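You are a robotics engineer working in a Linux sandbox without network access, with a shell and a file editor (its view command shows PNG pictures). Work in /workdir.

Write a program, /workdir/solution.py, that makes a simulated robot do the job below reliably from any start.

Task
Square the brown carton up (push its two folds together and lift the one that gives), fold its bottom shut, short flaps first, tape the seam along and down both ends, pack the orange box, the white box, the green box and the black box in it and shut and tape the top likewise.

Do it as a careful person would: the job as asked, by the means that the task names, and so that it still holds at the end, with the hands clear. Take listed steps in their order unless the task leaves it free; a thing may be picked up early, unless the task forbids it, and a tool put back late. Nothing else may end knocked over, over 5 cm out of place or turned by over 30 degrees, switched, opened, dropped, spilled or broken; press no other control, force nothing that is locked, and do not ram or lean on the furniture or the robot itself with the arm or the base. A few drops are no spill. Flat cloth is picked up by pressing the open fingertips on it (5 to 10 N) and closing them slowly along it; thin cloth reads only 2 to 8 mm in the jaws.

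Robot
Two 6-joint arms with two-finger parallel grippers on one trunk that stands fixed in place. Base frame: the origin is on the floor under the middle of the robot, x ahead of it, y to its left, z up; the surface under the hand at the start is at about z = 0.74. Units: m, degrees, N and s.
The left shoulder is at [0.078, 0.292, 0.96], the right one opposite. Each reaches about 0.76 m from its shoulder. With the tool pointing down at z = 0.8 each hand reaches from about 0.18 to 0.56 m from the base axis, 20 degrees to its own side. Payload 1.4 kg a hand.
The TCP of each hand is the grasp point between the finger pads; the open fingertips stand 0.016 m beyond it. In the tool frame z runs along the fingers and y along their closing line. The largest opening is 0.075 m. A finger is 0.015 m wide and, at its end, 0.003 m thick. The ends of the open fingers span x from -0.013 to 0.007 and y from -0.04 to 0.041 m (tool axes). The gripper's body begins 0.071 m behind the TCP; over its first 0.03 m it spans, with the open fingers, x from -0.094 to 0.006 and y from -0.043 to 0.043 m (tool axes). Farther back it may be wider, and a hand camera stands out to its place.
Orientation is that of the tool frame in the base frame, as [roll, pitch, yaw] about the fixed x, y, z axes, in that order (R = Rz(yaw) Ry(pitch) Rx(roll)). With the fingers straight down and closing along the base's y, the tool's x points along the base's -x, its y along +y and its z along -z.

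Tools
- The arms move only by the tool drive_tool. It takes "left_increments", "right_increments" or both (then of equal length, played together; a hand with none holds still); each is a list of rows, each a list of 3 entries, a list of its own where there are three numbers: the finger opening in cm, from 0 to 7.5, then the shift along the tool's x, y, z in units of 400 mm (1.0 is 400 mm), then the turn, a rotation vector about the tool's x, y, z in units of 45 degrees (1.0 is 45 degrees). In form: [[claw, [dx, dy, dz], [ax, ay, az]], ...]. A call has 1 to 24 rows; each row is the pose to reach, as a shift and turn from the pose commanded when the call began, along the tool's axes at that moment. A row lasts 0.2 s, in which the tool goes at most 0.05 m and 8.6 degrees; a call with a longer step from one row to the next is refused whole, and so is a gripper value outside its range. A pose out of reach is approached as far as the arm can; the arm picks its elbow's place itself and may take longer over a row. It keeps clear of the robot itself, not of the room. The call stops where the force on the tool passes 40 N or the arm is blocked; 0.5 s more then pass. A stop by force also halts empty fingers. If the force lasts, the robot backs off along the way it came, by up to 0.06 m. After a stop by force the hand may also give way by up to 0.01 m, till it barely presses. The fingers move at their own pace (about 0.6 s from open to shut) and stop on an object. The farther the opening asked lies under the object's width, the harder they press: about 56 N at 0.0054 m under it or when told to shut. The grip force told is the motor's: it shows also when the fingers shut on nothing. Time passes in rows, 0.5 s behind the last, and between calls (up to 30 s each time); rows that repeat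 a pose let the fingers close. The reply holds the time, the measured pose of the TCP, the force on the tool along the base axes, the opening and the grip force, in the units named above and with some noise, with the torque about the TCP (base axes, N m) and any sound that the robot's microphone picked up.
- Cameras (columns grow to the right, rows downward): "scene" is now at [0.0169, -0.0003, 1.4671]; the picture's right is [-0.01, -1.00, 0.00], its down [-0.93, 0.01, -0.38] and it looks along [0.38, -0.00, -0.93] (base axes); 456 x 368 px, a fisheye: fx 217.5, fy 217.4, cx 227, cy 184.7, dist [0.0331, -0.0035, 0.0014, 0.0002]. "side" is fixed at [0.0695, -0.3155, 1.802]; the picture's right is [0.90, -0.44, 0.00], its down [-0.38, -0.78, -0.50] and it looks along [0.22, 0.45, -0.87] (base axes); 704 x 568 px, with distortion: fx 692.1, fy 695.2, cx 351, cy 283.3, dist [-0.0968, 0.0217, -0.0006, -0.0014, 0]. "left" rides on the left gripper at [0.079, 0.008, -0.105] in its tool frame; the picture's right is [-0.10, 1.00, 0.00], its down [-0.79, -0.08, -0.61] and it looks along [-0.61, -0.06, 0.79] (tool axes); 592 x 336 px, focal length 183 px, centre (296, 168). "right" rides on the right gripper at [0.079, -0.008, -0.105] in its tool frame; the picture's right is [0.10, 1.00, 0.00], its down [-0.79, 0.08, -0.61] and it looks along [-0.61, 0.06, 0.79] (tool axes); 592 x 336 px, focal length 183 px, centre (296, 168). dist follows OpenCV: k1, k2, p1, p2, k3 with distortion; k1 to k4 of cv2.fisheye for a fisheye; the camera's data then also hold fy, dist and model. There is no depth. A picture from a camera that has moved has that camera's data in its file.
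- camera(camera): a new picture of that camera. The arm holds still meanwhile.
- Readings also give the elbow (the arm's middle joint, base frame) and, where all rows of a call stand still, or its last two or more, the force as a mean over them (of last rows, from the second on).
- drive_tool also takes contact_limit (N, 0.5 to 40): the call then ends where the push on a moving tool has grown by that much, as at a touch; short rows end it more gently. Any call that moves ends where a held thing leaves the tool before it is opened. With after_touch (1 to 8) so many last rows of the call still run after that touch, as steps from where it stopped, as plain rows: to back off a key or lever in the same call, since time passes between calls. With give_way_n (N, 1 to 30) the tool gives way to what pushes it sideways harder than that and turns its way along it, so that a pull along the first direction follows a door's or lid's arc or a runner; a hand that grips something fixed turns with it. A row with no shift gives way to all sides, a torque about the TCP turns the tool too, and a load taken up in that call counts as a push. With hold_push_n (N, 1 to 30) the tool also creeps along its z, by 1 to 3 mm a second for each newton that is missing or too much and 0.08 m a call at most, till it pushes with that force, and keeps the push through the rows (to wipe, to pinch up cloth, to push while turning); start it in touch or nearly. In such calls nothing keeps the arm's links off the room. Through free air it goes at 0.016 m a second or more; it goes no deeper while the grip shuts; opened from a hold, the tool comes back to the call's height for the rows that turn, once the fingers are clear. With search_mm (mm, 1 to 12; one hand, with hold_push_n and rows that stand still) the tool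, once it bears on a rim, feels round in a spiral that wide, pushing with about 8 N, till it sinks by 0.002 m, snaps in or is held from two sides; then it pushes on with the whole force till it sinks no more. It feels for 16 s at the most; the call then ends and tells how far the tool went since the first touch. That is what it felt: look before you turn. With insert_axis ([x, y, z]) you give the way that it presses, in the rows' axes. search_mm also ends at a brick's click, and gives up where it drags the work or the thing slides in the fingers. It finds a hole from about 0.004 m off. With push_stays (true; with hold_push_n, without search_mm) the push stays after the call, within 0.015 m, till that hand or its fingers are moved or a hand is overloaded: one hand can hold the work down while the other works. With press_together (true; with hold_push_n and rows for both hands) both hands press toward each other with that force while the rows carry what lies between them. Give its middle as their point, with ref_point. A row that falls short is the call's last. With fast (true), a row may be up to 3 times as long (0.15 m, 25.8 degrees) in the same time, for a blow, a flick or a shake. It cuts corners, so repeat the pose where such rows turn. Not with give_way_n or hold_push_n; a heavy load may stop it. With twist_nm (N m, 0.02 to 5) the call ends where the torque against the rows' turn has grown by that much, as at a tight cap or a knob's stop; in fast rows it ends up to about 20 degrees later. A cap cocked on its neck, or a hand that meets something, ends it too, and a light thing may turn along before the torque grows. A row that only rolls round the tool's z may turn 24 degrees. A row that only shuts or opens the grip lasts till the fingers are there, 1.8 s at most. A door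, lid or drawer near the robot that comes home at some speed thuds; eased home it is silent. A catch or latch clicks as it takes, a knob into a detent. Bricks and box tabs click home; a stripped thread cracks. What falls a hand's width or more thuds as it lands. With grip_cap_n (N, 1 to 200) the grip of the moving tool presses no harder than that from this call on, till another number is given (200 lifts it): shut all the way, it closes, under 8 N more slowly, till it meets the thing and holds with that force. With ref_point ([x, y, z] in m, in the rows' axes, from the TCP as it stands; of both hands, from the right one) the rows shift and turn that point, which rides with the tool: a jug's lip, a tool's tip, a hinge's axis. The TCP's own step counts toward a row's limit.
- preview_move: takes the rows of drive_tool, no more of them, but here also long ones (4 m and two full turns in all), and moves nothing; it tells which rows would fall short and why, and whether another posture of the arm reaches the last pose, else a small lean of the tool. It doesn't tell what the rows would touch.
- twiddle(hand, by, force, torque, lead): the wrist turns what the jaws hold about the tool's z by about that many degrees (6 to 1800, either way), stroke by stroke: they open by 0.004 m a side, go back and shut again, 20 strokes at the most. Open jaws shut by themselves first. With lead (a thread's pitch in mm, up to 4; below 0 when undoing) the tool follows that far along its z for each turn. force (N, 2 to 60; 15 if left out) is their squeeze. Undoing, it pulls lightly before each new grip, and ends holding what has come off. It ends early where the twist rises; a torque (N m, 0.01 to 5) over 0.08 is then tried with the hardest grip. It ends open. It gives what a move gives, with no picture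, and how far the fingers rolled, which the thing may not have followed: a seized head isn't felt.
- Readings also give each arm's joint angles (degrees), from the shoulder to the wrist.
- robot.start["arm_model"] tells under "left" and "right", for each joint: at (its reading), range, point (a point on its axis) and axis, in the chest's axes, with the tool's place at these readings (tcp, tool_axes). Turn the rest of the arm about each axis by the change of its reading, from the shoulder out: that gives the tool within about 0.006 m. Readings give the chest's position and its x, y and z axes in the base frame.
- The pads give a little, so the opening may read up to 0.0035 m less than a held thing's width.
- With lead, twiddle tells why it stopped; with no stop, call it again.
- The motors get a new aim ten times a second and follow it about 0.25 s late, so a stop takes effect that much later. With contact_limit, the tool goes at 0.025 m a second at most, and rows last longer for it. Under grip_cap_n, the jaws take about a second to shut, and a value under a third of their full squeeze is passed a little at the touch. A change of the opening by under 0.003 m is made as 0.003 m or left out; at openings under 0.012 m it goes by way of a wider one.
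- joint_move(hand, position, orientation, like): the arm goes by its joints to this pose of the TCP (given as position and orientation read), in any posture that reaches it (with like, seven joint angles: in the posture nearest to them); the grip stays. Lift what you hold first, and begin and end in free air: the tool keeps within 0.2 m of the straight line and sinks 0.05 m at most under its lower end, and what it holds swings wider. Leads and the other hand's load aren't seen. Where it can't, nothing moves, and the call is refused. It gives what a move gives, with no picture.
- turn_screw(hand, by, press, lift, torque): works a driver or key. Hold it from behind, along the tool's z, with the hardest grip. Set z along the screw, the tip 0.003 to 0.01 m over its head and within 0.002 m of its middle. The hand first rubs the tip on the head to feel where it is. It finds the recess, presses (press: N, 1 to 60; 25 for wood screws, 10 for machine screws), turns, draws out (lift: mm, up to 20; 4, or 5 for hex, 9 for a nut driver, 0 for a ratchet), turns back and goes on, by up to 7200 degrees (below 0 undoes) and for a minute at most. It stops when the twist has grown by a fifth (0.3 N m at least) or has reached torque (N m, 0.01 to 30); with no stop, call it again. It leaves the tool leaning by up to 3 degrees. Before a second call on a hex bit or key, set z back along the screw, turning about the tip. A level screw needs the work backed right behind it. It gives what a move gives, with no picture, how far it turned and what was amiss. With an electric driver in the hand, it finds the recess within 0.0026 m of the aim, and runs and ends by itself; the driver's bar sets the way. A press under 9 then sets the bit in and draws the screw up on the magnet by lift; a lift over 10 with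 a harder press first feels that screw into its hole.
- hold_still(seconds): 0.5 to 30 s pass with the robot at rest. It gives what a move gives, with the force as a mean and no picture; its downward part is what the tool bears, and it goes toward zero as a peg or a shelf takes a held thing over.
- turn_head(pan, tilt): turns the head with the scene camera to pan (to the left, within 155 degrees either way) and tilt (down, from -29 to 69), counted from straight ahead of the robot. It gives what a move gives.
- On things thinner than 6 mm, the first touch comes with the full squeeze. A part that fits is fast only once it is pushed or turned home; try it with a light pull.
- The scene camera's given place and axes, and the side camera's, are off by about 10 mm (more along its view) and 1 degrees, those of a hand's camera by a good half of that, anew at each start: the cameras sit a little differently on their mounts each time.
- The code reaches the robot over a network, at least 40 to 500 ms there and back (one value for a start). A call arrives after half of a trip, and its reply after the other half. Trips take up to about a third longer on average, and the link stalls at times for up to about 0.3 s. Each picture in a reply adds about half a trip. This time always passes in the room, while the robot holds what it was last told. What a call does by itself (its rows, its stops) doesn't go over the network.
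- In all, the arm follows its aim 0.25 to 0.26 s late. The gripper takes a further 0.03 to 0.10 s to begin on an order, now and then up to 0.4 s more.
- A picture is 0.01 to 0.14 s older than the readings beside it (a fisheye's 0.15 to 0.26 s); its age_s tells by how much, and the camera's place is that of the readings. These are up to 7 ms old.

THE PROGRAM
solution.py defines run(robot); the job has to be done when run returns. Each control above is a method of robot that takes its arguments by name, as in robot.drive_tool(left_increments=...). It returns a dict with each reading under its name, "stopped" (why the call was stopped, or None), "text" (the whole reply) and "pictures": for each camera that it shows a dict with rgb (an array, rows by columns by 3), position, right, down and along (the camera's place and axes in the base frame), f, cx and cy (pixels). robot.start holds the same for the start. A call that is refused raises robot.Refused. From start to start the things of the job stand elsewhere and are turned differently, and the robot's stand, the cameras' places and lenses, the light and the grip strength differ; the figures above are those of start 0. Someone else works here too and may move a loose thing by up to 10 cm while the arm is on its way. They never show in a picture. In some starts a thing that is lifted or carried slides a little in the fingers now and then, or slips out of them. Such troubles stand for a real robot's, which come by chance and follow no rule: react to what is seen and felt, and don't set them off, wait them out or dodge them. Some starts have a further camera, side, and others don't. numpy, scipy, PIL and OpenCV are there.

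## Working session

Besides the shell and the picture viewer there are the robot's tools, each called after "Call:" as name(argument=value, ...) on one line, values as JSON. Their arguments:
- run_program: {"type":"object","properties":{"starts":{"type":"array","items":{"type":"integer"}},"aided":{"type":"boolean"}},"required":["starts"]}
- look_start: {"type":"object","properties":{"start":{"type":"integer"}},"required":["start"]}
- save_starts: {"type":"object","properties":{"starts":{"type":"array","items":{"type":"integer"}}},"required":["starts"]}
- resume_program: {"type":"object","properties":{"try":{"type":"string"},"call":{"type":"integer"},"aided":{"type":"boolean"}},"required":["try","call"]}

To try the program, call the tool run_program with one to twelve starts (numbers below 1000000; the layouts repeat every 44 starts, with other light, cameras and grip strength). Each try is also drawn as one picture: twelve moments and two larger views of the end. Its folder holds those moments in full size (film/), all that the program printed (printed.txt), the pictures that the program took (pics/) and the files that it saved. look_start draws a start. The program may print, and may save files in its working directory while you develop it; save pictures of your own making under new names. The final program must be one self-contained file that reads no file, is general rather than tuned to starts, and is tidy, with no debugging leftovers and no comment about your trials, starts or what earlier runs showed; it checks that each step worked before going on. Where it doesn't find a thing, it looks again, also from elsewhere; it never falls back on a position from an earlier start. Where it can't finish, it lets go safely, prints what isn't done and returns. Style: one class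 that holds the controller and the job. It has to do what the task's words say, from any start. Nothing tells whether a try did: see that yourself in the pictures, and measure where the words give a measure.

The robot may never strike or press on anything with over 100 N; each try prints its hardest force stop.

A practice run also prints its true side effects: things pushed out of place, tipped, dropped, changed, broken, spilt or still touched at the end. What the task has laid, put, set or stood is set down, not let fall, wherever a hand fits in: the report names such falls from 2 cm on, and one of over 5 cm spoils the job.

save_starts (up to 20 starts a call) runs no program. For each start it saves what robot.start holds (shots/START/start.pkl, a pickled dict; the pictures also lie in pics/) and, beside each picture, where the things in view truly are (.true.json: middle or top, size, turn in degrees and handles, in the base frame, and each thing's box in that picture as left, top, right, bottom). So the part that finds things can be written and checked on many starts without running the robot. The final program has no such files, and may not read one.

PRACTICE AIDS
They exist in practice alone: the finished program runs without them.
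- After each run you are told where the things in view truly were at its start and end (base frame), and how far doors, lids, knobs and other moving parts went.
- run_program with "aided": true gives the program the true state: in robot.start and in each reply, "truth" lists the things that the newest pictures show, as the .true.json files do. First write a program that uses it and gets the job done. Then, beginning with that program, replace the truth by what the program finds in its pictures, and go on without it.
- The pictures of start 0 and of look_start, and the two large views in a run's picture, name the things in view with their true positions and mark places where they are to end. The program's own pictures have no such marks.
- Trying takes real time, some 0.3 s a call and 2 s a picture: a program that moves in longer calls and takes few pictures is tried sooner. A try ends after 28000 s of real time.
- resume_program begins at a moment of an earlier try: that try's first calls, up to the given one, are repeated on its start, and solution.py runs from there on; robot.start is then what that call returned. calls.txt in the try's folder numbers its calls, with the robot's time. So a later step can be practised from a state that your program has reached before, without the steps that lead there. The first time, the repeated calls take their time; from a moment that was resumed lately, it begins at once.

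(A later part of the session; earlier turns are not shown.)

Call:
run_program(starts=[8,22,3,19,38,20,44,45,48,69,81,72], aided=true)

```text
start 8: the program ran to its end; ended at 664 s after 337 calls; force stops 2, the hardest at 40 N; side effects: none; picture: runs/081_start8/film.png
truly, at the start (base frame, m): orange box middle [0.659, -0.11, 0.757], turned -6.0 degrees; brown carton inside top [0.384, 0.034, 0.808], turned -85.0 degrees; white box middle [0.591, -0.018, 0.757], turned -79.0 degrees; green box middle [0.614, 0.122, 0.757], turned -162.0 degrees; black box middle [0.722, 0.007, 0.757], turned -77.0 degrees; brown carton back bottom flap middle [0.356, -0.099, 0.75], turned to 0.0 degrees (shut 90.0, open 0.0); brown carton back wall middle [0.435, -0.092, 0.75], turned to 178.0 degrees (shut 90.0, open 0.0); brown carton front bottom flap middle [0.345, 0.031, 0.742], turned to 0.0 degrees (shut 90.0, open 0.0); brown carton left bottom flap middle [0.346, 0.061, 0.748], turned to 0.0 degrees (shut 90.0, open 0.0); brown carton back top flap middle [0.513, -0.085, 0.75], turned to 0.0 degrees (shut 90.0, open 0.0); brown carton left wall middle [0.421, 0.068, 0.748], turned to 2.0 degrees (shut 90.0, open 0.0); brown carton front top flap middle [0.502, 0.045, 0.742], turned to 0.0 degrees (shut 90.0, open 0.0); brown carton left top flap middle [0.495, 0.074, 0.748], turned to 0.0 degrees (shut 90.0, open 0.0); red tape gun middle [0.482, 0.339, 0.769], turned 12.0 degrees; blue case middle [0.65, -0.322, 0.761], turned -90.0 degrees; roll hub middle [0.39, 0.505, 0.756], turned -90.0 degrees
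truly, at the end (base frame, m): orange box middle [0.407, -0.306, 0.757], turned 0.0 degrees; brown carton inside top [0.384, 0.034, 0.808], turned -85.0 degrees; white box middle [0.414, -0.386, 0.757], turned 0.0 degrees; green box middle [0.408, -0.465, 0.757], turned 180.0 degrees; black box middle [0.751, 0.036, 0.757], turned -84.0 degrees; roll hub middle [0.39, 0.505, 0.756], turned -90.0 degrees; clamp disc middle [0.4, 0.645, 0.747], turned -90.0 degrees; white guide roller middle [0.505, 0.485, 0.762], turned -90.0 degrees; red tape gun middle [0.482, 0.339, 0.769], turned 12.0 degrees; guard film roll middle [0.39, 0.785, 0.755], turned -90.0 degrees
truly, parts that move: brown carton back bottom flap turns from 90 (shut) to 0 (open) degrees: 0 at the start, 0 to 0.5 on the way, 0.5 at the end; brown carton back wall turns from 90 (shut) to 0 (open) degrees: 178 at the start, 178 to 178 on the way, 178 at the end; brown carton front bottom flap turns from 90 (shut) to 0 (open) degrees: 0 at the start, 0 to 0.1 on the way, 0.1 at the end; brown carton left bottom flap turns from 90 (shut) to 0 (open) degrees: 0 at the start, 0 to 0.3 on the way, 0.3 at the end; brown carton back top flap turns from 90 (shut) to 0 (open) degrees: 0 at the start, 0 to 0 on the way, 0 at the end; brown carton left wall turns from 90 (shut) to 0 (open) degrees: 2 at the start, 2 to 2 on the way, 2 at the end; brown carton front top flap turns from 90 (shut) to 0 (open) degrees: 0 at the start, 0 to 0 on the way, -0 at the end; brown carton left top flap turns from 90 (shut) to 0 (open) degrees: 0 at the start, 0 to 0 on the way, 0 at the end

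start 22: the program ran to its end; ended at 683 s after 297 calls; force stops 0; side effects: none; picture: runs/081_start22/film.png
truly, at the start (base frame, m): orange box middle [0.657, -0.191, 0.757], turned 24.0 degrees; brown carton inside top [0.352, -0.016, 0.808], turned -81.0 degrees; white box middle [0.729, 0.012, 0.757], turned -117.0 degrees; green box middle [0.586, -0.07, 0.757], turned -69.0 degrees; black box middle [0.557, 0.133, 0.757], turned -70.0 degrees; brown carton left bottom flap middle [0.313, 0.008, 0.748], turned to 0.0 degrees (shut 90.0, open 0.0); brown carton front bottom flap middle [0.313, -0.022, 0.742], turned to 0.0 degrees (shut 90.0, open 0.0); brown carton left wall middle [0.387, 0.019, 0.748], turned to 2.0 degrees (shut 90.0, open 0.0); brown carton back bottom flap middle [0.333, -0.151, 0.75], turned to 0.0 degrees (shut 90.0, open 0.0); brown carton back wall middle [0.411, -0.139, 0.75], turned to 178.0 degrees (shut 90.0, open 0.0); brown carton left top flap middle [0.461, 0.031, 0.748], turned to 0.0 degrees (shut 90.0, open 0.0); brown carton front top flap middle [0.469, 0.001, 0.742], turned to 0.0 degrees (shut 90.0, open 0.0); brown carton back top flap middle [0.489, -0.127, 0.75], turned to 0.0 degrees (shut 90.0, open 0.0); red tape gun middle [0.521, 0.285, 0.769], turned 11.0 degrees
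truly, at the end (base frame, m): orange box middle [0.408, -0.349, 0.757], turned 1.0 degrees; brown carton inside top [0.352, -0.016, 0.808], turned -81.0 degrees; white box middle [0.751, -0.026, 0.757], turned -93.0 degrees; green box middle [0.412, -0.428, 0.757], turned 0.0 degrees; black box middle [0.412, -0.509, 0.757], turned 0.0 degrees; roll hub middle [0.39, 0.455, 0.756], turned -90.0 degrees; clamp disc middle [0.4, 0.595, 0.747], turned -90.0 degrees; guard film roll middle [0.39, 0.735, 0.755], turned -90.0 degrees; white guide roller middle [0.505, 0.435, 0.762], turned -90.0 degrees
truly, parts that move: brown carton left bottom flap turns from 90 (shut) to 0 (open) degrees: 0 at the start, 0 to 0.4 on the way, 0.3 at the end; brown carton front bottom flap turns from 90 (shut) to 0 (open) degrees: 0 at the start, 0 to 0.1 on the way, 0.1 at the end; brown carton left wall turns from 90 (shut) to 0 (open) degrees: 2 at the start, 2 to 2 on the way, 2 at the end; brown carton back bottom flap turns from 90 (shut) to 0 (open) degrees: 0 at the start, 0 to 0 on the way, 0 at the end; brown carton back wall turns from 90 (shut) to 0 (open) degrees: 178 at the start, 178 to 178 on the way, 178 at the end; brown carton left top flap turns from 90 (shut) to 0 (open) degrees: 0 at the start, 0 to 0 on the way, 0 at the end; brown carton front top flap turns from 90 (shut) to 0 (open) degrees: 0 at the start, 0 to 0 on the way, 0 at the end; brown carton back top flap turns from 90 (shut) to 0 (open) degrees: 0 at the start, 0 to 0 on the way, 0 at the end

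start 3: the program ran to its end; ended at 1478 s after 779 calls; force stops 0; side effects: none; picture: runs/081_start3/film.png
truly, at the start (base frame, m): brown carton middle [0.413, 0.095, 0.742], turned -65.0 degrees; orange box middle [0.729, -0.091, 0.757], turned -178.0 degrees; brown carton inside top [0.378, 0.078, 0.808], turned -65.0 degrees; white box middle [0.713, -0.01, 0.757], turned -176.0 degrees; green box middle [0.571, 0.186, 0.757], turned 61.0 degrees; black box middle [0.714, 0.23, 0.757], turned 94.0 degrees; brown carton left wall middle [0.4, 0.122, 0.748], turned to 2.0 degrees (shut 90.0, open 0.0); brown carton back bottom flap middle [0.398, -0.056, 0.75], turned to 0.0 degrees (shut 90.0, open 0.0); brown carton left top flap middle [0.468, 0.154, 0.748], turned to 0.0 degrees (shut 90.0, open 0.0); brown carton left bottom flap middle [0.333, 0.09, 0.748], turned to 0.0 degrees (shut 90.0, open 0.0); brown carton front top flap middle [0.485, 0.129, 0.742], turned to 0.0 degrees (shut 90.0, open 0.0); brown carton back wall middle [0.469, -0.022, 0.75], turned to 178.0 degrees (shut 90.0, open 0.0); brown carton front bottom flap middle [0.342, 0.061, 0.742], turned to 0.0 degrees (shut 90.0, open 0.0); red tape gun middle [0.544, 0.373, 0.769], turned 7.0 degrees; brown carton back top flap middle [0.54, 0.011, 0.75], turned to 0.0 degrees (shut 90.0, open 0.0); roll hub middle [0.39, 0.555, 0.756], turned -90.0 degrees
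truly, at the end (base frame, m): brown carton middle [0.342, 0.017, 0.787], turned 21.0 degrees; orange box middle [0.316, -0.078, 0.764], turned -67.0 degrees; brown carton inside top [0.366, -0.045, 0.748], turned 21.0 degrees; white box middle [0.379, -0.052, 0.76], turned -67.0 degrees; green box middle [0.305, -0.073, 0.798], turned -68.0 degrees; black box middle [0.367, -0.051, 0.794], turned -69.0 degrees; roll hub middle [0.39, 0.555, 0.756], turned -90.0 degrees; clamp disc middle [0.4, 0.695, 0.747], turned -90.0 degrees; white guide roller middle [0.505, 0.535, 0.762], turned -90.0 degrees
truly, parts that move: brown carton left wall turns from 90 (shut) to 0 (open) degrees: 2 at the start, 2 to 135 on the way, 87.5 at the end; brown carton back bottom flap turns from 90 (shut) to 0 (open) degrees: 0 at the start, -22.5 to 90.5 on the way, 90 at the end; brown carton left top flap turns from 90 (shut) to 0 (open) degrees: 0 at the start, 0 to 104.2 on the way, 89.8 at the end; brown carton left bottom flap turns from 90 (shut) to 0 (open) degrees: 0 at the start, 0 to 166.5 on the way, 89.7 at the end; brown carton front top flap turns from 90 (shut) to 0 (open) degrees: 0 at the start, -1.5 to 90.9 on the way, 90.2 at the end; brown carton back wall turns from 90 (shut) to 0 (open) degrees: 178 at the start, 45 to 178 on the way, 92.5 at the end; brown carton front bottom flap turns from 90 (shut) to 0 (open) degrees: 0 at the start, 0 to 90.6 on the way, 90 at the end; brown carton back top flap turns from 90 (shut) to 0 (open) degrees: 0 at the start, 0 to 90.4 on the way, 89.8 at the end

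start 19: the program ran to its end; ended at 1200 s after 710 calls; force stops 0; side effects: none; picture: runs/081_start19/film.png
truly, at the start (base frame, m): orange box middle [0.608, -0.142, 0.757], turned 112.0 degrees; brown carton inside top [0.415, 0.085, 0.808], turned -90.0 degrees; white box middle [0.716, -0.071, 0.757], turned -32.0 degrees; green box middle [0.645, 0.109, 0.757], turned 2.0 degrees; black box middle [0.728, 0.13, 0.757], turned -80.0 degrees; brown carton left bottom flap middle [0.38, 0.115, 0.748], turned to 0.0 degrees (shut 90.0, open 0.0); brown carton front bottom flap middle [0.376, 0.085, 0.742], turned to 0.0 degrees (shut 90.0, open 0.0); brown carton left wall middle [0.455, 0.115, 0.748], turned to 2.0 degrees (shut 90.0, open 0.0); brown carton back bottom flap middle [0.376, -0.045, 0.75], turned to 0.0 degrees (shut 90.0, open 0.0); brown carton left top flap middle [0.53, 0.115, 0.748], turned to 0.0 degrees (shut 90.0, open 0.0); brown carton right bottom flap middle [0.38, -0.075, 0.744], turned to -0.0 degrees (shut 90.0, open 0.0); brown carton back wall middle [0.455, -0.045, 0.75], turned to 178.0 degrees (shut 90.0, open 0.0); red tape gun middle [0.509, 0.279, 0.769], turned 10.0 degrees; brown carton front top flap middle [0.534, 0.085, 0.742], turned to 0.0 degrees (shut 90.0, open 0.0); brown carton right wall middle [0.455, -0.075, 0.744], turned to 2.0 degrees (shut 90.0, open 0.0); brown carton back top flap middle [0.534, -0.045, 0.75], turned to 0.0 degrees (shut 90.0, open 0.0)
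truly, at the end (base frame, m): brown carton middle [0.336, -0.029, 0.787], turned 26.0 degrees; orange box middle [0.319, -0.126, 0.764], turned -62.0 degrees; brown carton inside top [0.366, -0.089, 0.748], turned 26.0 degrees; white box middle [0.38, -0.094, 0.762], turned 115.0 degrees; green box middle [0.31, -0.124, 0.798], turned 116.0 degrees; black box middle [0.371, -0.098, 0.796], turned 116.0 degrees; roll hub middle [0.39, 0.455, 0.756], turned -90.0 degrees; clamp disc middle [0.4, 0.595, 0.747], turned -90.0 degrees; guard film roll middle [0.39, 0.735, 0.755], turned -90.0 degrees; white guide roller middle [0.505, 0.435, 0.762], turned -90.0 degrees
truly, parts that move: brown carton left bottom flap turns from 90 (shut) to 0 (open) degrees: 0 at the start, 0 to 167.6 on the way, 89.7 at the end; brown carton front bottom flap turns from 90 (shut) to 0 (open) degrees: 0 at the start, -1.5 to 90.7 on the way, 90 at the end; brown carton left wall turns from 90 (shut) to 0 (open) degrees: 2 at the start, 2 to 135 on the way, 87 at the end; brown carton back bottom flap turns from 90 (shut) to 0 (open) degrees: 0 at the start, -22.8 to 90.6 on the way, 90 at the end; brown carton left top flap turns from 90 (shut) to 0 (open) degrees: 0 at the start, 0 to 103.9 on the way, 89.9 at the end; brown carton right bottom flap turns from 90 (shut) to 0 (open) degrees: -0 at the start, -0 to 163.2 on the way, 89.7 at the end; brown carton back wall turns from 90 (shut) to 0 (open) degrees: 178 at the start, 45 to 178 on the way, 93 at the end; brown carton front top flap turns from 90 (shut) to 0 (open) degrees: 0 at the start, -1.4 to 90.8 on the way, 90.3 at the end

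start 38: the program ran to its end; ended at 1767 s after 1052 calls; force stops 0; side effects: none; picture: runs/081_start38/film.png
truly, at the start (base frame, m): orange box middle [0.663, -0.08, 0.757], turned -124.0 degrees; brown carton inside top [0.365, 0.185, 0.808], turned -90.0 degrees; white box middle [0.609, 0.047, 0.757], turned 90.0 degrees; green box middle [0.655, 0.171, 0.757], turned 92.0 degrees; black box middle [0.571, 0.149, 0.757], turned 172.0 degrees; brown carton left bottom flap middle [0.33, 0.215, 0.748], turned to 0.0 degrees (shut 90.0, open 0.0); brown carton front bottom flap middle [0.326, 0.185, 0.742], turned to 0.0 degrees (shut 90.0, open 0.0); brown carton left wall middle [0.405, 0.215, 0.748], turned to 2.0 degrees (shut 90.0, open 0.0); brown carton back bottom flap middle [0.326, 0.055, 0.75], turned to 0.0 degrees (shut 90.0, open 0.0); brown carton right bottom flap middle [0.33, 0.025, 0.744], turned to -0.0 degrees (shut 90.0, open 0.0); brown carton back wall middle [0.405, 0.055, 0.75], turned to 178.0 degrees (shut 90.0, open 0.0); brown carton left top flap middle [0.48, 0.215, 0.748], turned to 0.0 degrees (shut 90.0, open 0.0); brown carton right wall middle [0.405, 0.025, 0.744], turned to 2.0 degrees (shut 90.0, open 0.0); brown carton front top flap middle [0.484, 0.185, 0.742], turned to 0.0 degrees (shut 90.0, open 0.0); brown carton back top flap middle [0.484, 0.055, 0.75], turned to 0.0 degrees (shut 90.0, open 0.0); brown carton right top flap middle [0.48, 0.025, 0.744], turned to -0.0 degrees (shut 90.0, open 0.0)
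truly, at the end (base frame, m): brown carton middle [0.359, 0.02, 0.787], turned 24.0 degrees; orange box middle [0.322, -0.071, 0.764], turned -70.0 degrees; brown carton inside top [0.386, -0.041, 0.748], turned 24.0 degrees; white box middle [0.39, -0.04, 0.76], turned -68.0 degrees; green box middle [0.322, -0.075, 0.798], turned -68.0 degrees; black box middle [0.382, -0.049, 0.794], turned -67.0 degrees; roll hub middle [0.34, 0.555, 0.756], turned -90.0 degrees; clamp disc middle [0.35, 0.695, 0.747], turned -90.0 degrees; white guide roller middle [0.455, 0.535, 0.762], turned -90.0 degrees; red tape gun middle [0.461, 0.38, 0.769], turned 9.0 degrees; black guide roller middle [0.52, 0.535, 0.762], turned -90.0 degrees
truly, parts that move: brown carton left bottom flap turns from 90 (shut) to 0 (open) degrees: 0 at the start, 0 to 166.5 on the way, 89.6 at the end; brown carton front bottom flap turns from 90 (shut) to 0 (open) degrees: 0 at the start, -1.4 to 90.8 on the way, 90 at the end; brown carton left wall turns from 90 (shut) to 0 (open) degrees: 2 at the start, 2 to 135 on the way, 91.3 at the end; brown carton back bottom flap turns from 90 (shut) to 0 (open) degrees: 0 at the start, -28.8 to 90.8 on the way, 90 at the end; brown carton right bottom flap turns from 90 (shut) to 0 (open) degrees: -0 at the start, -0 to 164 on the way, 93.2 at the end; brown carton back wall turns from 90 (shut) to 0 (open) degrees: 178 at the start, 45 to 178 on the way, 88.7 at the end; brown carton left top flap turns from 90 (shut) to 0 (open) degrees: 0 at the start, 0 to 104.3 on the way, 89.8 at the end; brown carton right wall turns from 90 (shut) to 0 (open) degrees: 2 at the start, 2 to 95.1 on the way, 91.3 at the end

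start 20: the program ran to its end; ended at 1220 s after 653 calls; force stops 0; side effects: none; picture: runs/081_start20/film.png
truly, at the start (base frame, m): orange box middle [0.637, -0.157, 0.757], turned 112.0 degrees; brown carton inside top [0.365, 0.135, 0.808], turned -90.0 degrees; white box middle [0.625, -0.034, 0.757], turned 42.0 degrees; green box middle [0.574, 0.142, 0.757], turned -17.0 degrees; black box middle [0.676, 0.178, 0.757], turned 81.0 degrees; brown carton left bottom flap middle [0.33, 0.165, 0.748], turned to 0.0 degrees (shut 90.0, open 0.0); brown carton front bottom flap middle [0.326, 0.135, 0.742], turned to 0.0 degrees (shut 90.0, open 0.0); brown carton left wall middle [0.405, 0.165, 0.748], turned to 2.0 degrees (shut 90.0, open 0.0); brown carton back bottom flap middle [0.326, 0.005, 0.75], turned to 0.0 degrees (shut 90.0, open 0.0); brown carton back wall middle [0.405, 0.005, 0.75], turned to 178.0 degrees (shut 90.0, open 0.0); brown carton right bottom flap middle [0.33, -0.025, 0.744], turned to -0.0 degrees (shut 90.0, open 0.0); brown carton left top flap middle [0.48, 0.165, 0.748], turned to 0.0 degrees (shut 90.0, open 0.0); brown carton front top flap middle [0.484, 0.135, 0.742], turned to 0.0 degrees (shut 90.0, open 0.0); brown carton right wall middle [0.405, -0.025, 0.744], turned to 2.0 degrees (shut 90.0, open 0.0); brown carton back top flap middle [0.484, 0.005, 0.75], turned to 0.0 degrees (shut 90.0, open 0.0); blue case middle [0.6, -0.322, 0.761], turned -90.0 degrees
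truly, at the end (base frame, m): brown carton middle [0.337, 0.01, 0.787], turned 26.0 degrees; orange box middle [0.32, -0.089, 0.764], turned -64.0 degrees; brown carton inside top [0.366, -0.05, 0.748], turned 26.0 degrees; white box middle [0.38, -0.056, 0.762], turned 115.0 degrees; green box middle [0.312, -0.09, 0.798], turned 118.0 degrees; black box middle [0.369, -0.064, 0.795], turned 114.0 degrees; roll hub middle [0.34, 0.505, 0.756], turned -90.0 degrees; clamp disc middle [0.35, 0.645, 0.747], turned -90.0 degrees; white guide roller middle [0.455, 0.485, 0.762], turned -90.0 degrees; guard film roll middle [0.34, 0.785, 0.755], turned -90.0 degrees; black guide roller middle [0.52, 0.485, 0.762], turned -90.0 degrees
truly, parts that move: brown carton left bottom flap turns from 90 (shut) to 0 (open) degrees: 0 at the start, 0 to 166.7 on the way, 89.7 at the end; brown carton front bottom flap turns from 90 (shut) to 0 (open) degrees: 0 at the start, 0 to 90.6 on the way, 90 at the end; brown carton left wall turns from 90 (shut) to 0 (open) degrees: 2 at the start, 2 to 135 on the way, 87 at the end; brown carton back bottom flap turns from 90 (shut) to 0 (open) degrees: 0 at the start, -21.8 to 90.5 on the way, 90 at the end; brown carton back wall turns from 90 (shut) to 0 (open) degrees: 178 at the start, 45 to 178 on the way, 93 at the end; brown carton right bottom flap turns from 90 (shut) to 0 (open) degrees: -0 at the start, -0 to 164.2 on the way, 89.7 at the end; brown carton left top flap turns from 90 (shut) to 0 (open) degrees: 0 at the start, 0 to 104.2 on the way, 89.9 at the end; brown carton front top flap turns from 90 (shut) to 0 (open) degrees: 0 at the start, 0 to 90.8 on the way, 90.2 at the end

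start 44: the program ran to its end; ended at 1122 s after 600 calls; force stops 0; side effects: none; picture: runs/081_start44/film.png
truly, at the start (base frame, m): orange box middle [0.312, -0.105, 0.757], turned -161.0 degrees; brown carton inside top [0.213, 0.156, 0.808], turned -80.0 degrees; white box middle [0.494, 0.079, 0.757], turned -22.0 degrees; green box middle [0.468, -0.028, 0.757], turned 59.0 degrees; black box middle [0.493, 0.218, 0.757], turned -96.0 degrees; brown carton back wall middle [0.275, 0.035, 0.75], turned to 178.0 degrees (shut 90.0, open 0.0); brown carton back bottom flap middle [0.197, 0.022, 0.75], turned to 0.0 degrees (shut 90.0, open 0.0); brown carton left top flap middle [0.321, 0.206, 0.748], turned to 0.0 degrees (shut 90.0, open 0.0); brown carton back top flap middle [0.353, 0.049, 0.75], turned to 0.0 degrees (shut 90.0, open 0.0); brown carton front top flap middle [0.33, 0.177, 0.742], turned to 0.0 degrees (shut 90.0, open 0.0); brown carton left wall middle [0.247, 0.193, 0.748], turned to 2.0 degrees (shut 90.0, open 0.0); red tape gun middle [0.367, 0.376, 0.769], turned 1.0 degrees; brown carton left bottom flap middle [0.173, 0.18, 0.748], turned to 0.0 degrees (shut 90.0, open 0.0); brown carton front bottom flap middle [0.175, 0.149, 0.742], turned to 0.0 degrees (shut 90.0, open 0.0); blue case middle [0.5, -0.272, 0.761], turned -90.0 degrees; white guide roller middle [0.355, 0.535, 0.762], turned -90.0 degrees
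truly, at the end (base frame, m): brown carton middle [0.336, 0.012, 0.787], turned 25.0 degrees; orange box middle [0.309, -0.078, 0.764], turned -68.0 degrees; white box middle [0.373, -0.05, 0.76], turned 113.0 degrees; green box middle [0.305, -0.082, 0.798], turned 118.0 degrees; black box middle [0.363, -0.053, 0.794], turned -66.0 degrees; roll hub middle [0.24, 0.555, 0.756], turned -90.0 degrees; white guide roller middle [0.355, 0.535, 0.762], turned -90.0 degrees; clamp disc middle [0.25, 0.695, 0.747], turned -90.0 degrees; black guide roller middle [0.42, 0.535, 0.762], turned -90.0 degrees; red tape gun middle [0.367, 0.375, 0.769], turned 2.0 degrees; guard film roll middle [0.24, 0.835, 0.755], turned -90.0 degrees; red end cap middle [0.49, 0.535, 0.747], turned 90.0 degrees
truly, parts that move: brown carton back wall turns from 90 (shut) to 0 (open) degrees: 178 at the start, 45 to 178 on the way, 92.5 at the end; brown carton back bottom flap turns from 90 (shut) to 0 (open) degrees: 0 at the start, -21.3 to 90.6 on the way, 90 at the end; brown carton left top flap turns from 90 (shut) to 0 (open) degrees: 0 at the start, 0 to 104.4 on the way, 89.9 at the end; brown carton back top flap turns from 90 (shut) to 0 (open) degrees: 0 at the start, -0.9 to 90.4 on the way, 90.3 at the end; brown carton front top flap turns from 90 (shut) to 0 (open) degrees: 0 at the start, -1.4 to 90.9 on the way, 90.2 at the end; brown carton left wall turns from 90 (shut) to 0 (open) degrees: 2 at the start, 2 to 135.1 on the way, 87.5 at the end; brown carton left bottom flap turns from 90 (shut) to 0 (open) degrees: 0 at the start, 0 to 166.9 on the way, 89.7 at the end; brown carton front bottom flap turns from 90 (shut) to 0 (open) degrees: 0 at the start, 0 to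 90.6 on the way, 90 at the end

start 45: the program ran to its end; ended at 1068 s after 619 calls; force stops 1, the hardest at 40 N; side effects: none; picture: runs/081_start45/film.png
truly, at the start (base frame, m): brown carton middle [0.332, 0.031, 0.742], turned -108.0 degrees; orange box middle [0.474, -0.158, 0.757], turned 171.0 degrees; brown carton inside top [0.294, 0.043, 0.808], turned -108.0 degrees; white box middle [0.522, -0.072, 0.757], turned 25.0 degrees; green box middle [0.589, 0.079, 0.757], turned -113.0 degrees; black box middle [0.509, 0.188, 0.757], turned -154.0 degrees; brown carton left wall middle [0.341, 0.06, 0.748], turned to 2.0 degrees (shut 90.0, open 0.0); red tape gun middle [0.411, 0.339, 0.769], turned 12.0 degrees; brown carton left top flap middle [0.412, 0.037, 0.748], turned to 0.0 degrees (shut 90.0, open 0.0); brown carton left bottom flap middle [0.269, 0.083, 0.748], turned to 0.0 degrees (shut 90.0, open 0.0); brown carton front top flap middle [0.407, 0.007, 0.742], turned to 0.0 degrees (shut 90.0, open 0.0); brown carton front bottom flap middle [0.257, 0.055, 0.742], turned to 0.0 degrees (shut 90.0, open 0.0); brown carton back wall middle [0.292, -0.092, 0.75], turned to 178.0 degrees (shut 90.0, open 0.0); white guide roller middle [0.405, 0.485, 0.762], turned -90.0 degrees; brown carton back top flap middle [0.368, -0.116, 0.75], turned to 0.0 degrees (shut 90.0, open 0.0); brown carton back bottom flap middle [0.217, -0.069, 0.75], turned to 0.0 degrees (shut 90.0, open 0.0)
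truly, at the end (base frame, m): brown carton middle [0.336, 0.008, 0.787], turned 28.0 degrees; orange box middle [0.311, -0.085, 0.764], turned -64.0 degrees; brown carton inside top [0.367, -0.051, 0.748], turned 28.0 degrees; white box middle [0.378, -0.055, 0.76], turned 117.0 degrees; green box middle [0.31, -0.091, 0.798], turned -61.0 degrees; black box middle [0.367, -0.061, 0.794], turned -63.0 degrees; roll hub middle [0.29, 0.505, 0.756], turned -90.0 degrees; clamp disc middle [0.3, 0.645, 0.747], turned -90.0 degrees; white guide roller middle [0.405, 0.485, 0.762], turned -90.0 degrees; black guide roller middle [0.47, 0.485, 0.762], turned -90.0 degrees; red tape gun middle [0.413, 0.339, 0.769], turned 12.0 degrees; guard film roll middle [0.29, 0.785, 0.755], turned -90.0 degrees
truly, parts that move: brown carton left wall turns from 90 (shut) to 0 (open) degrees: 2 at the start, 2 to 135 on the way, 88.8 at the end; brown carton left top flap turns from 90 (shut) to 0 (open) degrees: 0 at the start, 0 to 104.4 on the way, 89.9 at the end; brown carton left bottom flap turns from 90 (shut) to 0 (open) degrees: 0 at the start, 0 to 167.6 on the way, 89.7 at the end; brown carton front top flap turns from 90 (shut) to 0 (open) degrees: 0 at the start, -0.1 to 91.2 on the way, 90.2 at the end; brown carton front bottom flap turns from 90 (shut) to 0 (open) degrees: 0 at the start, 0 to 90.8 on the way, 90 at the end; brown carton back wall turns from 90 (shut) to 0 (open) degrees: 178 at the start, 45 to 178 on the way, 91.2 at the end; brown carton back top flap turns from 90 (shut) to 0 (open) degrees: 0 at the start, 0 to 90.4 on the way, 90.3 at the end; brown carton back bottom flap turns from 90 (shut) to 0 (open) degrees: 0 at the start, -28.7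 to 90 on the way, 90 at the end

start 48: the program ran to its end; ended at 1397 s after 747 calls; force stops 0; side effects: none; picture: runs/081_start48/film.png
truly, at the start (base frame, m): brown carton middle [0.296, 0.204, 0.742], turned -78.0 degrees; orange box middle [0.459, -0.033, 0.757], turned -56.0 degrees; brown carton inside top [0.257, 0.195, 0.808], turned -78.0 degrees; white box middle [0.563, -0.038, 0.757], turned 119.0 degrees; green box middle [0.549, 0.167, 0.757], turned 134.0 degrees; black box middle [0.57, 0.298, 0.757], turned 37.0 degrees; red tape gun middle [0.329, 0.432, 0.769], turned 6.0 degrees; brown carton left top flap middle [0.363, 0.249, 0.748], turned to 0.0 degrees (shut 90.0, open 0.0); brown carton left wall middle [0.29, 0.233, 0.748], turned to 2.0 degrees (shut 90.0, open 0.0); brown carton front top flap middle [0.373, 0.22, 0.742], turned to 0.0 degrees (shut 90.0, open 0.0); brown carton left bottom flap middle [0.216, 0.217, 0.748], turned to 0.0 degrees (shut 90.0, open 0.0); white guide roller middle [0.355, 0.585, 0.762], turned -90.0 degrees; brown carton front bottom flap middle [0.219, 0.187, 0.742], turned to 0.0 degrees (shut 90.0, open 0.0); black guide roller middle [0.42, 0.585, 0.762], turned -90.0 degrees; blue case middle [0.5, -0.222, 0.761], turned -90.0 degrees; red end cap middle [0.49, 0.585, 0.747], turned 90.0 degrees
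truly, at the end (base frame, m): brown carton middle [0.367, 0.029, 0.787], turned 22.0 degrees; orange box middle [0.337, -0.063, 0.764], turned 111.0 degrees; brown carton inside top [0.392, -0.033, 0.748], turned 22.0 degrees; white box middle [0.399, -0.04, 0.76], turned -69.0 degrees; green box middle [0.335, -0.069, 0.798], turned -65.0 degrees; black box middle [0.39, -0.042, 0.794], turned 112.0 degrees; roll hub middle [0.24, 0.605, 0.756], turned -90.0 degrees; red tape gun middle [0.326, 0.429, 0.769], turned 7.0 degrees; white guide roller middle [0.355, 0.585, 0.762], turned -90.0 degrees; clamp disc middle [0.25, 0.745, 0.747], turned -90.0 degrees; black guide roller middle [0.42, 0.585, 0.762], turned -90.0 degrees; red end cap middle [0.49, 0.585, 0.747], turned 90.0 degrees
truly, parts that move: brown carton left top flap turns from 90 (shut) to 0 (open) degrees: 0 at the start, -0.1 to 104.2 on the way, 89.8 at the end; brown carton left wall turns from 90 (shut) to 0 (open) degrees: 2 at the start, 2 to 135.1 on the way, 87 at the end; brown carton front top flap turns from 90 (shut) to 0 (open) degrees: 0 at the start, 0 to 90.8 on the way, 90.1 at the end; brown carton left bottom flap turns from 90 (shut) to 0 (open) degrees: 0 at the start, 0 to 166.5 on the way, 89.6 at the end; brown carton front bottom flap turns from 90 (shut) to 0 (open) degrees: 0 at the start, 0 to 90.6 on the way, 90 at the end; brown carton back wall turns from 90 (shut) to 0 (open) degrees: 178 at the start, 45 to 178 on the way, 93 at the end; brown carton back bottom flap turns from 90 (shut) to 0 (open) degrees: 0 at the start, -28.7 to 90.6 on the way, 90 at the end; brown carton back top flap turns from 90 (shut) to 0 (open) degrees: 0 at the start, -1 to 88.4 on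 the way, 88.3 at the end

start 69: the program ran to its end; ended at 1391 s after 656 calls; force stops 0; side effects: none; picture: runs/081_start69/film.png
truly, at the start (base frame, m): orange box middle [0.578, -0.147, 0.757], turned 147.0 degrees; brown carton inside top [0.274, 0.052, 0.808], turned -64.0 degrees; white box middle [0.486, -0.22, 0.757], turned -78.0 degrees; green box middle [0.528, 0.017, 0.757], turned 68.0 degrees; black box middle [0.619, 0.1, 0.757], turned -70.0 degrees; brown carton left wall middle [0.296, 0.097, 0.748], turned to 2.0 degrees (shut 90.0, open 0.0); brown carton left top flap middle [0.363, 0.13, 0.748], turned to 0.0 degrees (shut 90.0, open 0.0); brown carton front top flap middle [0.38, 0.104, 0.742], turned to 0.0 degrees (shut 90.0, open 0.0); brown carton left bottom flap middle [0.229, 0.064, 0.748], turned to 0.0 degrees (shut 90.0, open 0.0); brown carton front bottom flap middle [0.238, 0.035, 0.742], turned to 0.0 degrees (shut 90.0, open 0.0); red tape gun middle [0.39, 0.29, 0.769], turned 7.0 degrees; brown carton back wall middle [0.366, -0.047, 0.75], turned to 178.0 degrees (shut 90.0, open 0.0); brown carton back top flap middle [0.437, -0.013, 0.75], turned to 0.0 degrees (shut 90.0, open 0.0); brown carton back bottom flap middle [0.295, -0.082, 0.75], turned to 0.0 degrees (shut 90.0, open 0.0); brown carton right bottom flap middle [0.312, -0.107, 0.744], turned to -0.0 degrees (shut 90.0, open 0.0); blue case middle [0.55, -0.372, 0.761], turned -90.0 degrees
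truly, at the end (base frame, m): brown carton middle [0.343, -0.009, 0.787], turned 21.0 degrees; orange box middle [0.313, -0.104, 0.764], turned -67.0 degrees; brown carton inside top [0.367, -0.072, 0.748], turned 21.0 degrees; white box middle [0.379, -0.08, 0.76], turned 111.0 degrees; green box middle [0.308, -0.108, 0.798], turned 113.0 degrees; black box middle [0.368, -0.083, 0.794], turned 112.0 degrees; roll hub middle [0.29, 0.455, 0.756], turned -90.0 degrees; clamp disc middle [0.3, 0.595, 0.747], turned -90.0 degrees; white guide roller middle [0.405, 0.435, 0.762], turned -90.0 degrees; guard film roll middle [0.29, 0.735, 0.755], turned -90.0 degrees; black guide roller middle [0.47, 0.435, 0.762], turned -90.0 degrees; red tape gun middle [0.387, 0.291, 0.769], turned 9.0 degrees; brake washer middle [0.405, 0.755, 0.744], turned -90.0 degrees
truly, parts that move: brown carton left wall turns from 90 (shut) to 0 (open) degrees: 2 at the start, 2 to 135 on the way, 87.7 at the end; brown carton left top flap turns from 90 (shut) to 0 (open) degrees: 0 at the start, 0 to 104.5 on the way, 89.7 at the end; brown carton front top flap turns from 90 (shut) to 0 (open) degrees: 0 at the start, 0 to 90.9 on the way, 90.1 at the end; brown carton left bottom flap turns from 90 (shut) to 0 (open) degrees: 0 at the start, 0 to 167.4 on the way, 89.6 at the end; brown carton front bottom flap turns from 90 (shut) to 0 (open) degrees: 0 at the start, 0 to 90.7 on the way, 90 at the end; brown carton back wall turns from 90 (shut) to 0 (open) degrees: 178 at the start, 45 to 178 on the way, 92.3 at the end; brown carton back top flap turns from 90 (shut) to 0 (open) degrees: 0 at the start, -0.4 to 90.4 on the way, 89.3 at the end; brown carton back bottom flap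 turns from 90 (shut) to 0 (open) degrees: 0 at the start, -20.4 to 90.6 on the way, 90 at the end

start 81: the program ran to its end; ended at 888 s after 496 calls; force stops 3, the hardest at 46 N; side effects: none; picture: runs/081_start81/film.png
truly, at the start (base frame, m): orange box middle [0.578, -0.168, 0.757], turned 67.0 degrees; brown carton inside top [0.345, -0.055, 0.808], turned -92.0 degrees; white box middle [0.7, -0.255, 0.757], turned 118.0 degrees; green box middle [0.665, 0.08, 0.757], turned -89.0 degrees; black box middle [0.588, -0.019, 0.757], turned -104.0 degrees; brown carton back wall middle [0.381, -0.186, 0.75], turned to 178.0 degrees (shut 90.0, open 0.0); brown carton back bottom flap middle [0.303, -0.184, 0.75], turned to 0.0 degrees (shut 90.0, open 0.0); brown carton back top flap middle [0.46, -0.188, 0.75], turned to 0.0 degrees (shut 90.0, open 0.0); brown carton front bottom flap middle [0.306, -0.054, 0.742], turned to 0.0 degrees (shut 90.0, open 0.0); brown carton left bottom flap middle [0.311, -0.024, 0.748], turned to 0.0 degrees (shut 90.0, open 0.0); brown carton left wall middle [0.386, -0.026, 0.748], turned to 2.0 degrees (shut 90.0, open 0.0); brown carton front top flap middle [0.464, -0.058, 0.742], turned to 0.0 degrees (shut 90.0, open 0.0); brown carton left top flap middle [0.46, -0.028, 0.748], turned to 0.0 degrees (shut 90.0, open 0.0); red tape gun middle [0.458, 0.231, 0.769], turned 1.0 degrees; blue case middle [0.6, -0.422, 0.761], turned -90.0 degrees; roll hub middle [0.34, 0.405, 0.756], turned -90.0 degrees
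truly, at the end (base frame, m): brown carton middle [0.363, -0.042, 0.851], turned -156.0 degrees; orange box middle [0.409, -0.557, 0.757], turned 0.0 degrees; brown carton inside top [0.39, -0.103, 0.891], turned -156.0 degrees; white box middle [0.408, -0.397, 0.757], turned -179.0 degrees; green box middle [0.409, -0.636, 0.757], turned 0.0 degrees; black box middle [0.407, -0.478, 0.757], turned 180.0 degrees; clamp disc middle [0.35, 0.545, 0.747], turned -90.0 degrees; roll hub middle [0.34, 0.405, 0.756], turned -90.0 degrees; guard film roll middle [0.34, 0.685, 0.755], turned -90.0 degrees; white guide roller middle [0.455, 0.385, 0.762], turned -90.0 degrees; brown carton right wall middle [0.298, -0.143, 0.851], turned to 87.2 degrees (shut 90.0, open 0.0); brown carton right bottom flap middle [0.329, -0.131, 0.89], turned to 95.7 degrees (shut 90.0, open 0.0); brown carton back bottom flap middle [0.4, -0.142, 0.917], turned to 52.9 degrees (shut 90.0, open 0.0); brake washer middle [0.455, 0.705, 0.744], turned -90.0 degrees; brown carton back wall middle [0.411, -0.166, 0.851], turned to 92.8 degrees (shut 90.0, open 0.0)
truly, parts that move: brown carton back wall turns from 90 (shut) to 0 (open) degrees: 178 at the start, 45 to 178 on the way, 92.8 at the end; brown carton back bottom flap turns from 90 (shut) to 0 (open) degrees: 0 at the start, -20.6 to 90.5 on the way, 52.9 at the end; brown carton back top flap turns from 90 (shut) to 0 (open) degrees: 0 at the start, 0 to 8.4 on the way, 1.8 at the end; brown carton front bottom flap turns from 90 (shut) to 0 (open) degrees: 0 at the start, -0.7 to 90.6 on the way, 53.3 at the end; brown carton left bottom flap turns from 90 (shut) to 0 (open) degrees: 0 at the start, 0 to 168.9 on the way, 98.1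 at the end; brown carton left wall turns from 90 (shut) to 0 (open) degrees: 2 at the start, 2 to 135 on the way, 87.2 at the end; brown carton front top flap turns from 90 (shut) to 0 (open) degrees: 0 at the start, 0 to 6.1 on the way, 1.3 at the end; brown carton left top flap turns from 90 (shut) to 0 (open) degrees: 0 at the start, 0 to 3.2 on the way, 1.1 at the end

start 72: the program ran to its end; ended at 1271 s after 677 calls; force stops 0; side effects: none; picture: runs/081_start72/film.png
truly, at the start (base frame, m): brown carton middle [0.439, 0.044, 0.742], turned -110.0 degrees; orange box middle [0.529, -0.215, 0.757], turned -55.0 degrees; brown carton inside top [0.402, 0.058, 0.808], turned -110.0 degrees; white box middle [0.606, -0.104, 0.757], turned -39.0 degrees; green box middle [0.725, -0.193, 0.757], turned -75.0 degrees; black box middle [0.679, 0.151, 0.757], turned 8.0 degrees; roll hub middle [0.39, 0.455, 0.756], turned -90.0 degrees; clamp disc middle [0.4, 0.595, 0.747], turned -90.0 degrees; white guide roller middle [0.505, 0.435, 0.762], turned -90.0 degrees; red tape gun middle [0.492, 0.292, 0.769], turned 13.0 degrees; black guide roller middle [0.57, 0.435, 0.762], turned -90.0 degrees; guard film roll middle [0.39, 0.735, 0.755], turned -90.0 degrees; brown carton left bottom flap middle [0.379, 0.098, 0.748], turned to 0.0 degrees (shut 90.0, open 0.0); red end cap middle [0.64, 0.435, 0.747], turned 90.0 degrees
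truly, at the end (base frame, m): brown carton middle [0.34, -0.019, 0.787], turned 25.0 degrees; orange box middle [0.322, -0.117, 0.764], turned 117.0 degrees; brown carton inside top [0.368, -0.079, 0.748], turned 25.0 degrees; white box middle [0.382, -0.088, 0.76], turned 116.0 degrees; green box middle [0.315, -0.12, 0.798], turned -64.0 degrees; black box middle [0.373, -0.091, 0.794], turned 116.0 degrees; roll hub middle [0.39, 0.455, 0.756], turned -90.0 degrees; clamp disc middle [0.4, 0.595, 0.747], turned -90.0 degrees; guard film roll middle [0.39, 0.735, 0.755], turned -90.0 degrees; white guide roller middle [0.505, 0.435, 0.762], turned -90.0 degrees
truly, parts that move: brown carton left bottom flap turns from 90 (shut) to 0 (open) degrees: 0 at the start, 0 to 167 on the way, 89.6 at the end; brown carton left wall turns from 90 (shut) to 0 (open) degrees: 2 at the start, 2 to 135 on the way, 87.1 at the end; brown carton front bottom flap turns from 90 (shut) to 0 (open) degrees: 0 at the start, -0.4 to 90.6 on the way, 90 at the end; brown carton left top flap turns from 90 (shut) to 0 (open) degrees: 0 at the start, 0 to 103.8 on the way, 89.8 at the end; brown carton front top flap turns from 90 (shut) to 0 (open) degrees: 0 at the start, 0 to 90.8 on the way, 90.1 at the end; brown carton back bottom flap turns from 90 (shut) to 0 (open) degrees: 0 at the start, -21.9 to 90.5 on the way, 90 at the end; brown carton back wall turns from 90 (shut) to 0 (open) degrees: 178 at the start, 45 to 178 on the way, 92.9 at the end; brown carton right bottom flap turns from 90 (shut) to 0 (open) degrees: -0 at the start, -0 to 163.3 on the way, 92.4 at the end
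```

```bash
cd /workdir; for s in 8 22 3 19 38 20 44 45 48 69 81 72; do echo "== $s: $(tail -1 runs/081_start$s/printed.txt | cut -c1-200)"; grep -a -i "fail\|stopped" runs/081_start$s/log.txt | cut -c1-170 | head -12; done
```

```text
== 8: 
#256 FAILED lined | the black box is out of reach | line_boxes_up
#269 FAILED lined | the black box is out of reach | line_boxes_up
#282 FAILED lined | the black box is out of reach | line_boxes_up
#295 FAILED lined | the black box is out of reach | line_boxes_up
#311 STOPPED stopped in row 7 (left hand): the arm was blocked; the commanded pose is now the measured one
#312 STOPPED stopped in row 1 (left hand): the force on the tool passed its limit at 40 N (the readings are from after the 
#312 FAILED lined | stopped in row 1 (left hand): the force on the tool passed its limit at 40 N (the readings | play<play<move<grip<move_box<line_boxes_up
#313 STOPPED stopped in row 2 (left hand): the force on the tool passed its limit at 40 N (the readings are from after the 
#325 FAILED lined | the black box is out of reach | line_boxes_up
Stopped, as the black box is out of reach. Not done: lined, squared, stood, bottom, tape1, over, orange, white, green, black, top, tape2, home.
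== 22: 
#216 FAILED lined | the white box is out of reach | line_boxes_up
#229 FAILED lined | the white box is out of reach | line_boxes_up
#242 FAILED lined | the white box is out of reach | line_boxes_up
#255 FAILED lined | the white box is out of reach | line_boxes_up
#268 FAILED lined | the white box is out of reach | line_boxes_up
#285 FAILED lined | the white box is out of reach | line_boxes_up
Stopped, as the white box is out of reach. Not done: lined, squared, stood, bottom, tape1, over, orange, white, green, black, top, tape2, home.
== 3: 
#420 STOPPED stopped in row 10 (left hand): the force on the tool changed by as much as was asked; the commanded pose now l
#532 STOPPED stopped in row 1 (right hand): the held thing left the tool; the commanded pose is now the measured one
#532 FAILED black | stopped in row 1 (right hand): the held thing left the tool; the commanded pose is now the | play<play<move<stow_box<stow_box<load_box<pack_box
#574 FAILED black | the black box was missed | load_box<pack_box
== 19: 
#67 STOPPED stopped in row 9 (right hand): the held thing left the tool; the commanded pose is now the measured one
#423 STOPPED stopped in row 11 (left hand): the force on the tool changed by as much as was asked; the commanded pose now l
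#551 FAILED top | right hand out of reach, approached as far as the arm can | play<play<swing<push_short_flaps<push_short_flaps<fold_top
== 38: 
#105 STOPPED stopped in row 7 (right hand): the held thing left the tool; the commanded pose is now the measured one
#135 STOPPED stopped in row 3 (left hand): the held thing left the tool; the commanded pose is now the measured one
#413 FAILED tape1 | the tape does not cover the seam and both ends | inspect_tape<tape_seam
#444 STOPPED stopped in row 8 (left hand): the held thing left the tool; the commanded pose is now the measured one
#444 FAILED tape1 | stopped in row 8 (left hand): the held thing left the tool; the commanded pose is now the  | play<play<move<carry_gun<tape_seam
#559 FAILED tape1 | the tape does not cover the seam and both ends | inspect_tape<tape_seam
#939 FAILED tape2 | the tape does not cover the seam and both ends | inspect_tape<tape_seam
== 20: 
#393 STOPPED stopped in row 11 (left hand): the force on the tool changed by as much as was asked; the commanded pose now l
== 44: 
#338 STOPPED stopped in row 12 (left hand): the force on the tool changed by as much as was asked; the commanded pose now l
== 45: 
#176 STOPPED stopped in row 5 (right hand): the force on the tool passed its limit at 40 N (the readings are from after the
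#353 STOPPED stopped in row 11 (left hand): the force on the tool changed by as much as was asked; the commanded pose now l
== 48: 
#439 FAILED white | the white box was missed | load_box<pack_box
#455 FAILED white | the white box was missed | load_box<pack_box
== 69: 
#336 FAILED over | the carton did not turn over | turn_over
#371 STOPPED stopped in row 12 (left hand): the force on the tool changed by as much as was asked; the commanded pose now l
#419 FAILED white | the white box was missed | load_box<pack_box
== 81: 
#295 FAILED tape1 | left hand out of reach, approached as far as the arm can | play<play<move<start_tape<start_tape<tape_seam
#323 STOPPED stopped in row 3 (left hand): the force on the tool passed its limit at 42 N (the readings are from after the 
#323 FAILED tape1 | stopped in row 3 (left hand): the force on the tool passed its limit at 42 N (the readings | play<play<move<settle<grasp_gun<shift_gun<tape_seam
#376 FAILED tape1 | left hand out of reach, approached as far as the arm can | play<play<move<carry_gun<tape_seam
#404 STOPPED stopped in row 3 (left hand): the force on the tool passed its limit at 42 N (the readings are from after the 
#404 FAILED tape1 | stopped in row 3 (left hand): the force on the tool passed its limit at 42 N (the readings | play<play<move<settle<grasp_gun<shift_gun<tape_seam
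#456 FAILED tape1 | left hand out of reach, approached as far as the arm can | play<play<move<carry_gun<tape_seam
#484 STOPPED stopped in row 3 (left hand): the force on the tool passed its limit at 46 N (the readings are from after the 
#484 FAILED tape1 | stopped in row 3 (left hand): the force on the tool passed its limit at 46 N (the readings | play<play<move<settle<grasp_gun<shift_gun<tape_seam
Stopped, as stopped in row 3 (left hand): the force on the tool passed its limit at 46 N (the readings are from after the stop); the commanded pose is now the measured on
== 72: 
#393 STOPPED stopped in row 10 (left hand): the force on the tool changed by as much as was asked; the commanded pose now l
#521 FAILED top | right hand out of reach, approached as far as the arm can | play<play<swing<push_short_flaps<push_short_flaps<fold_top
```

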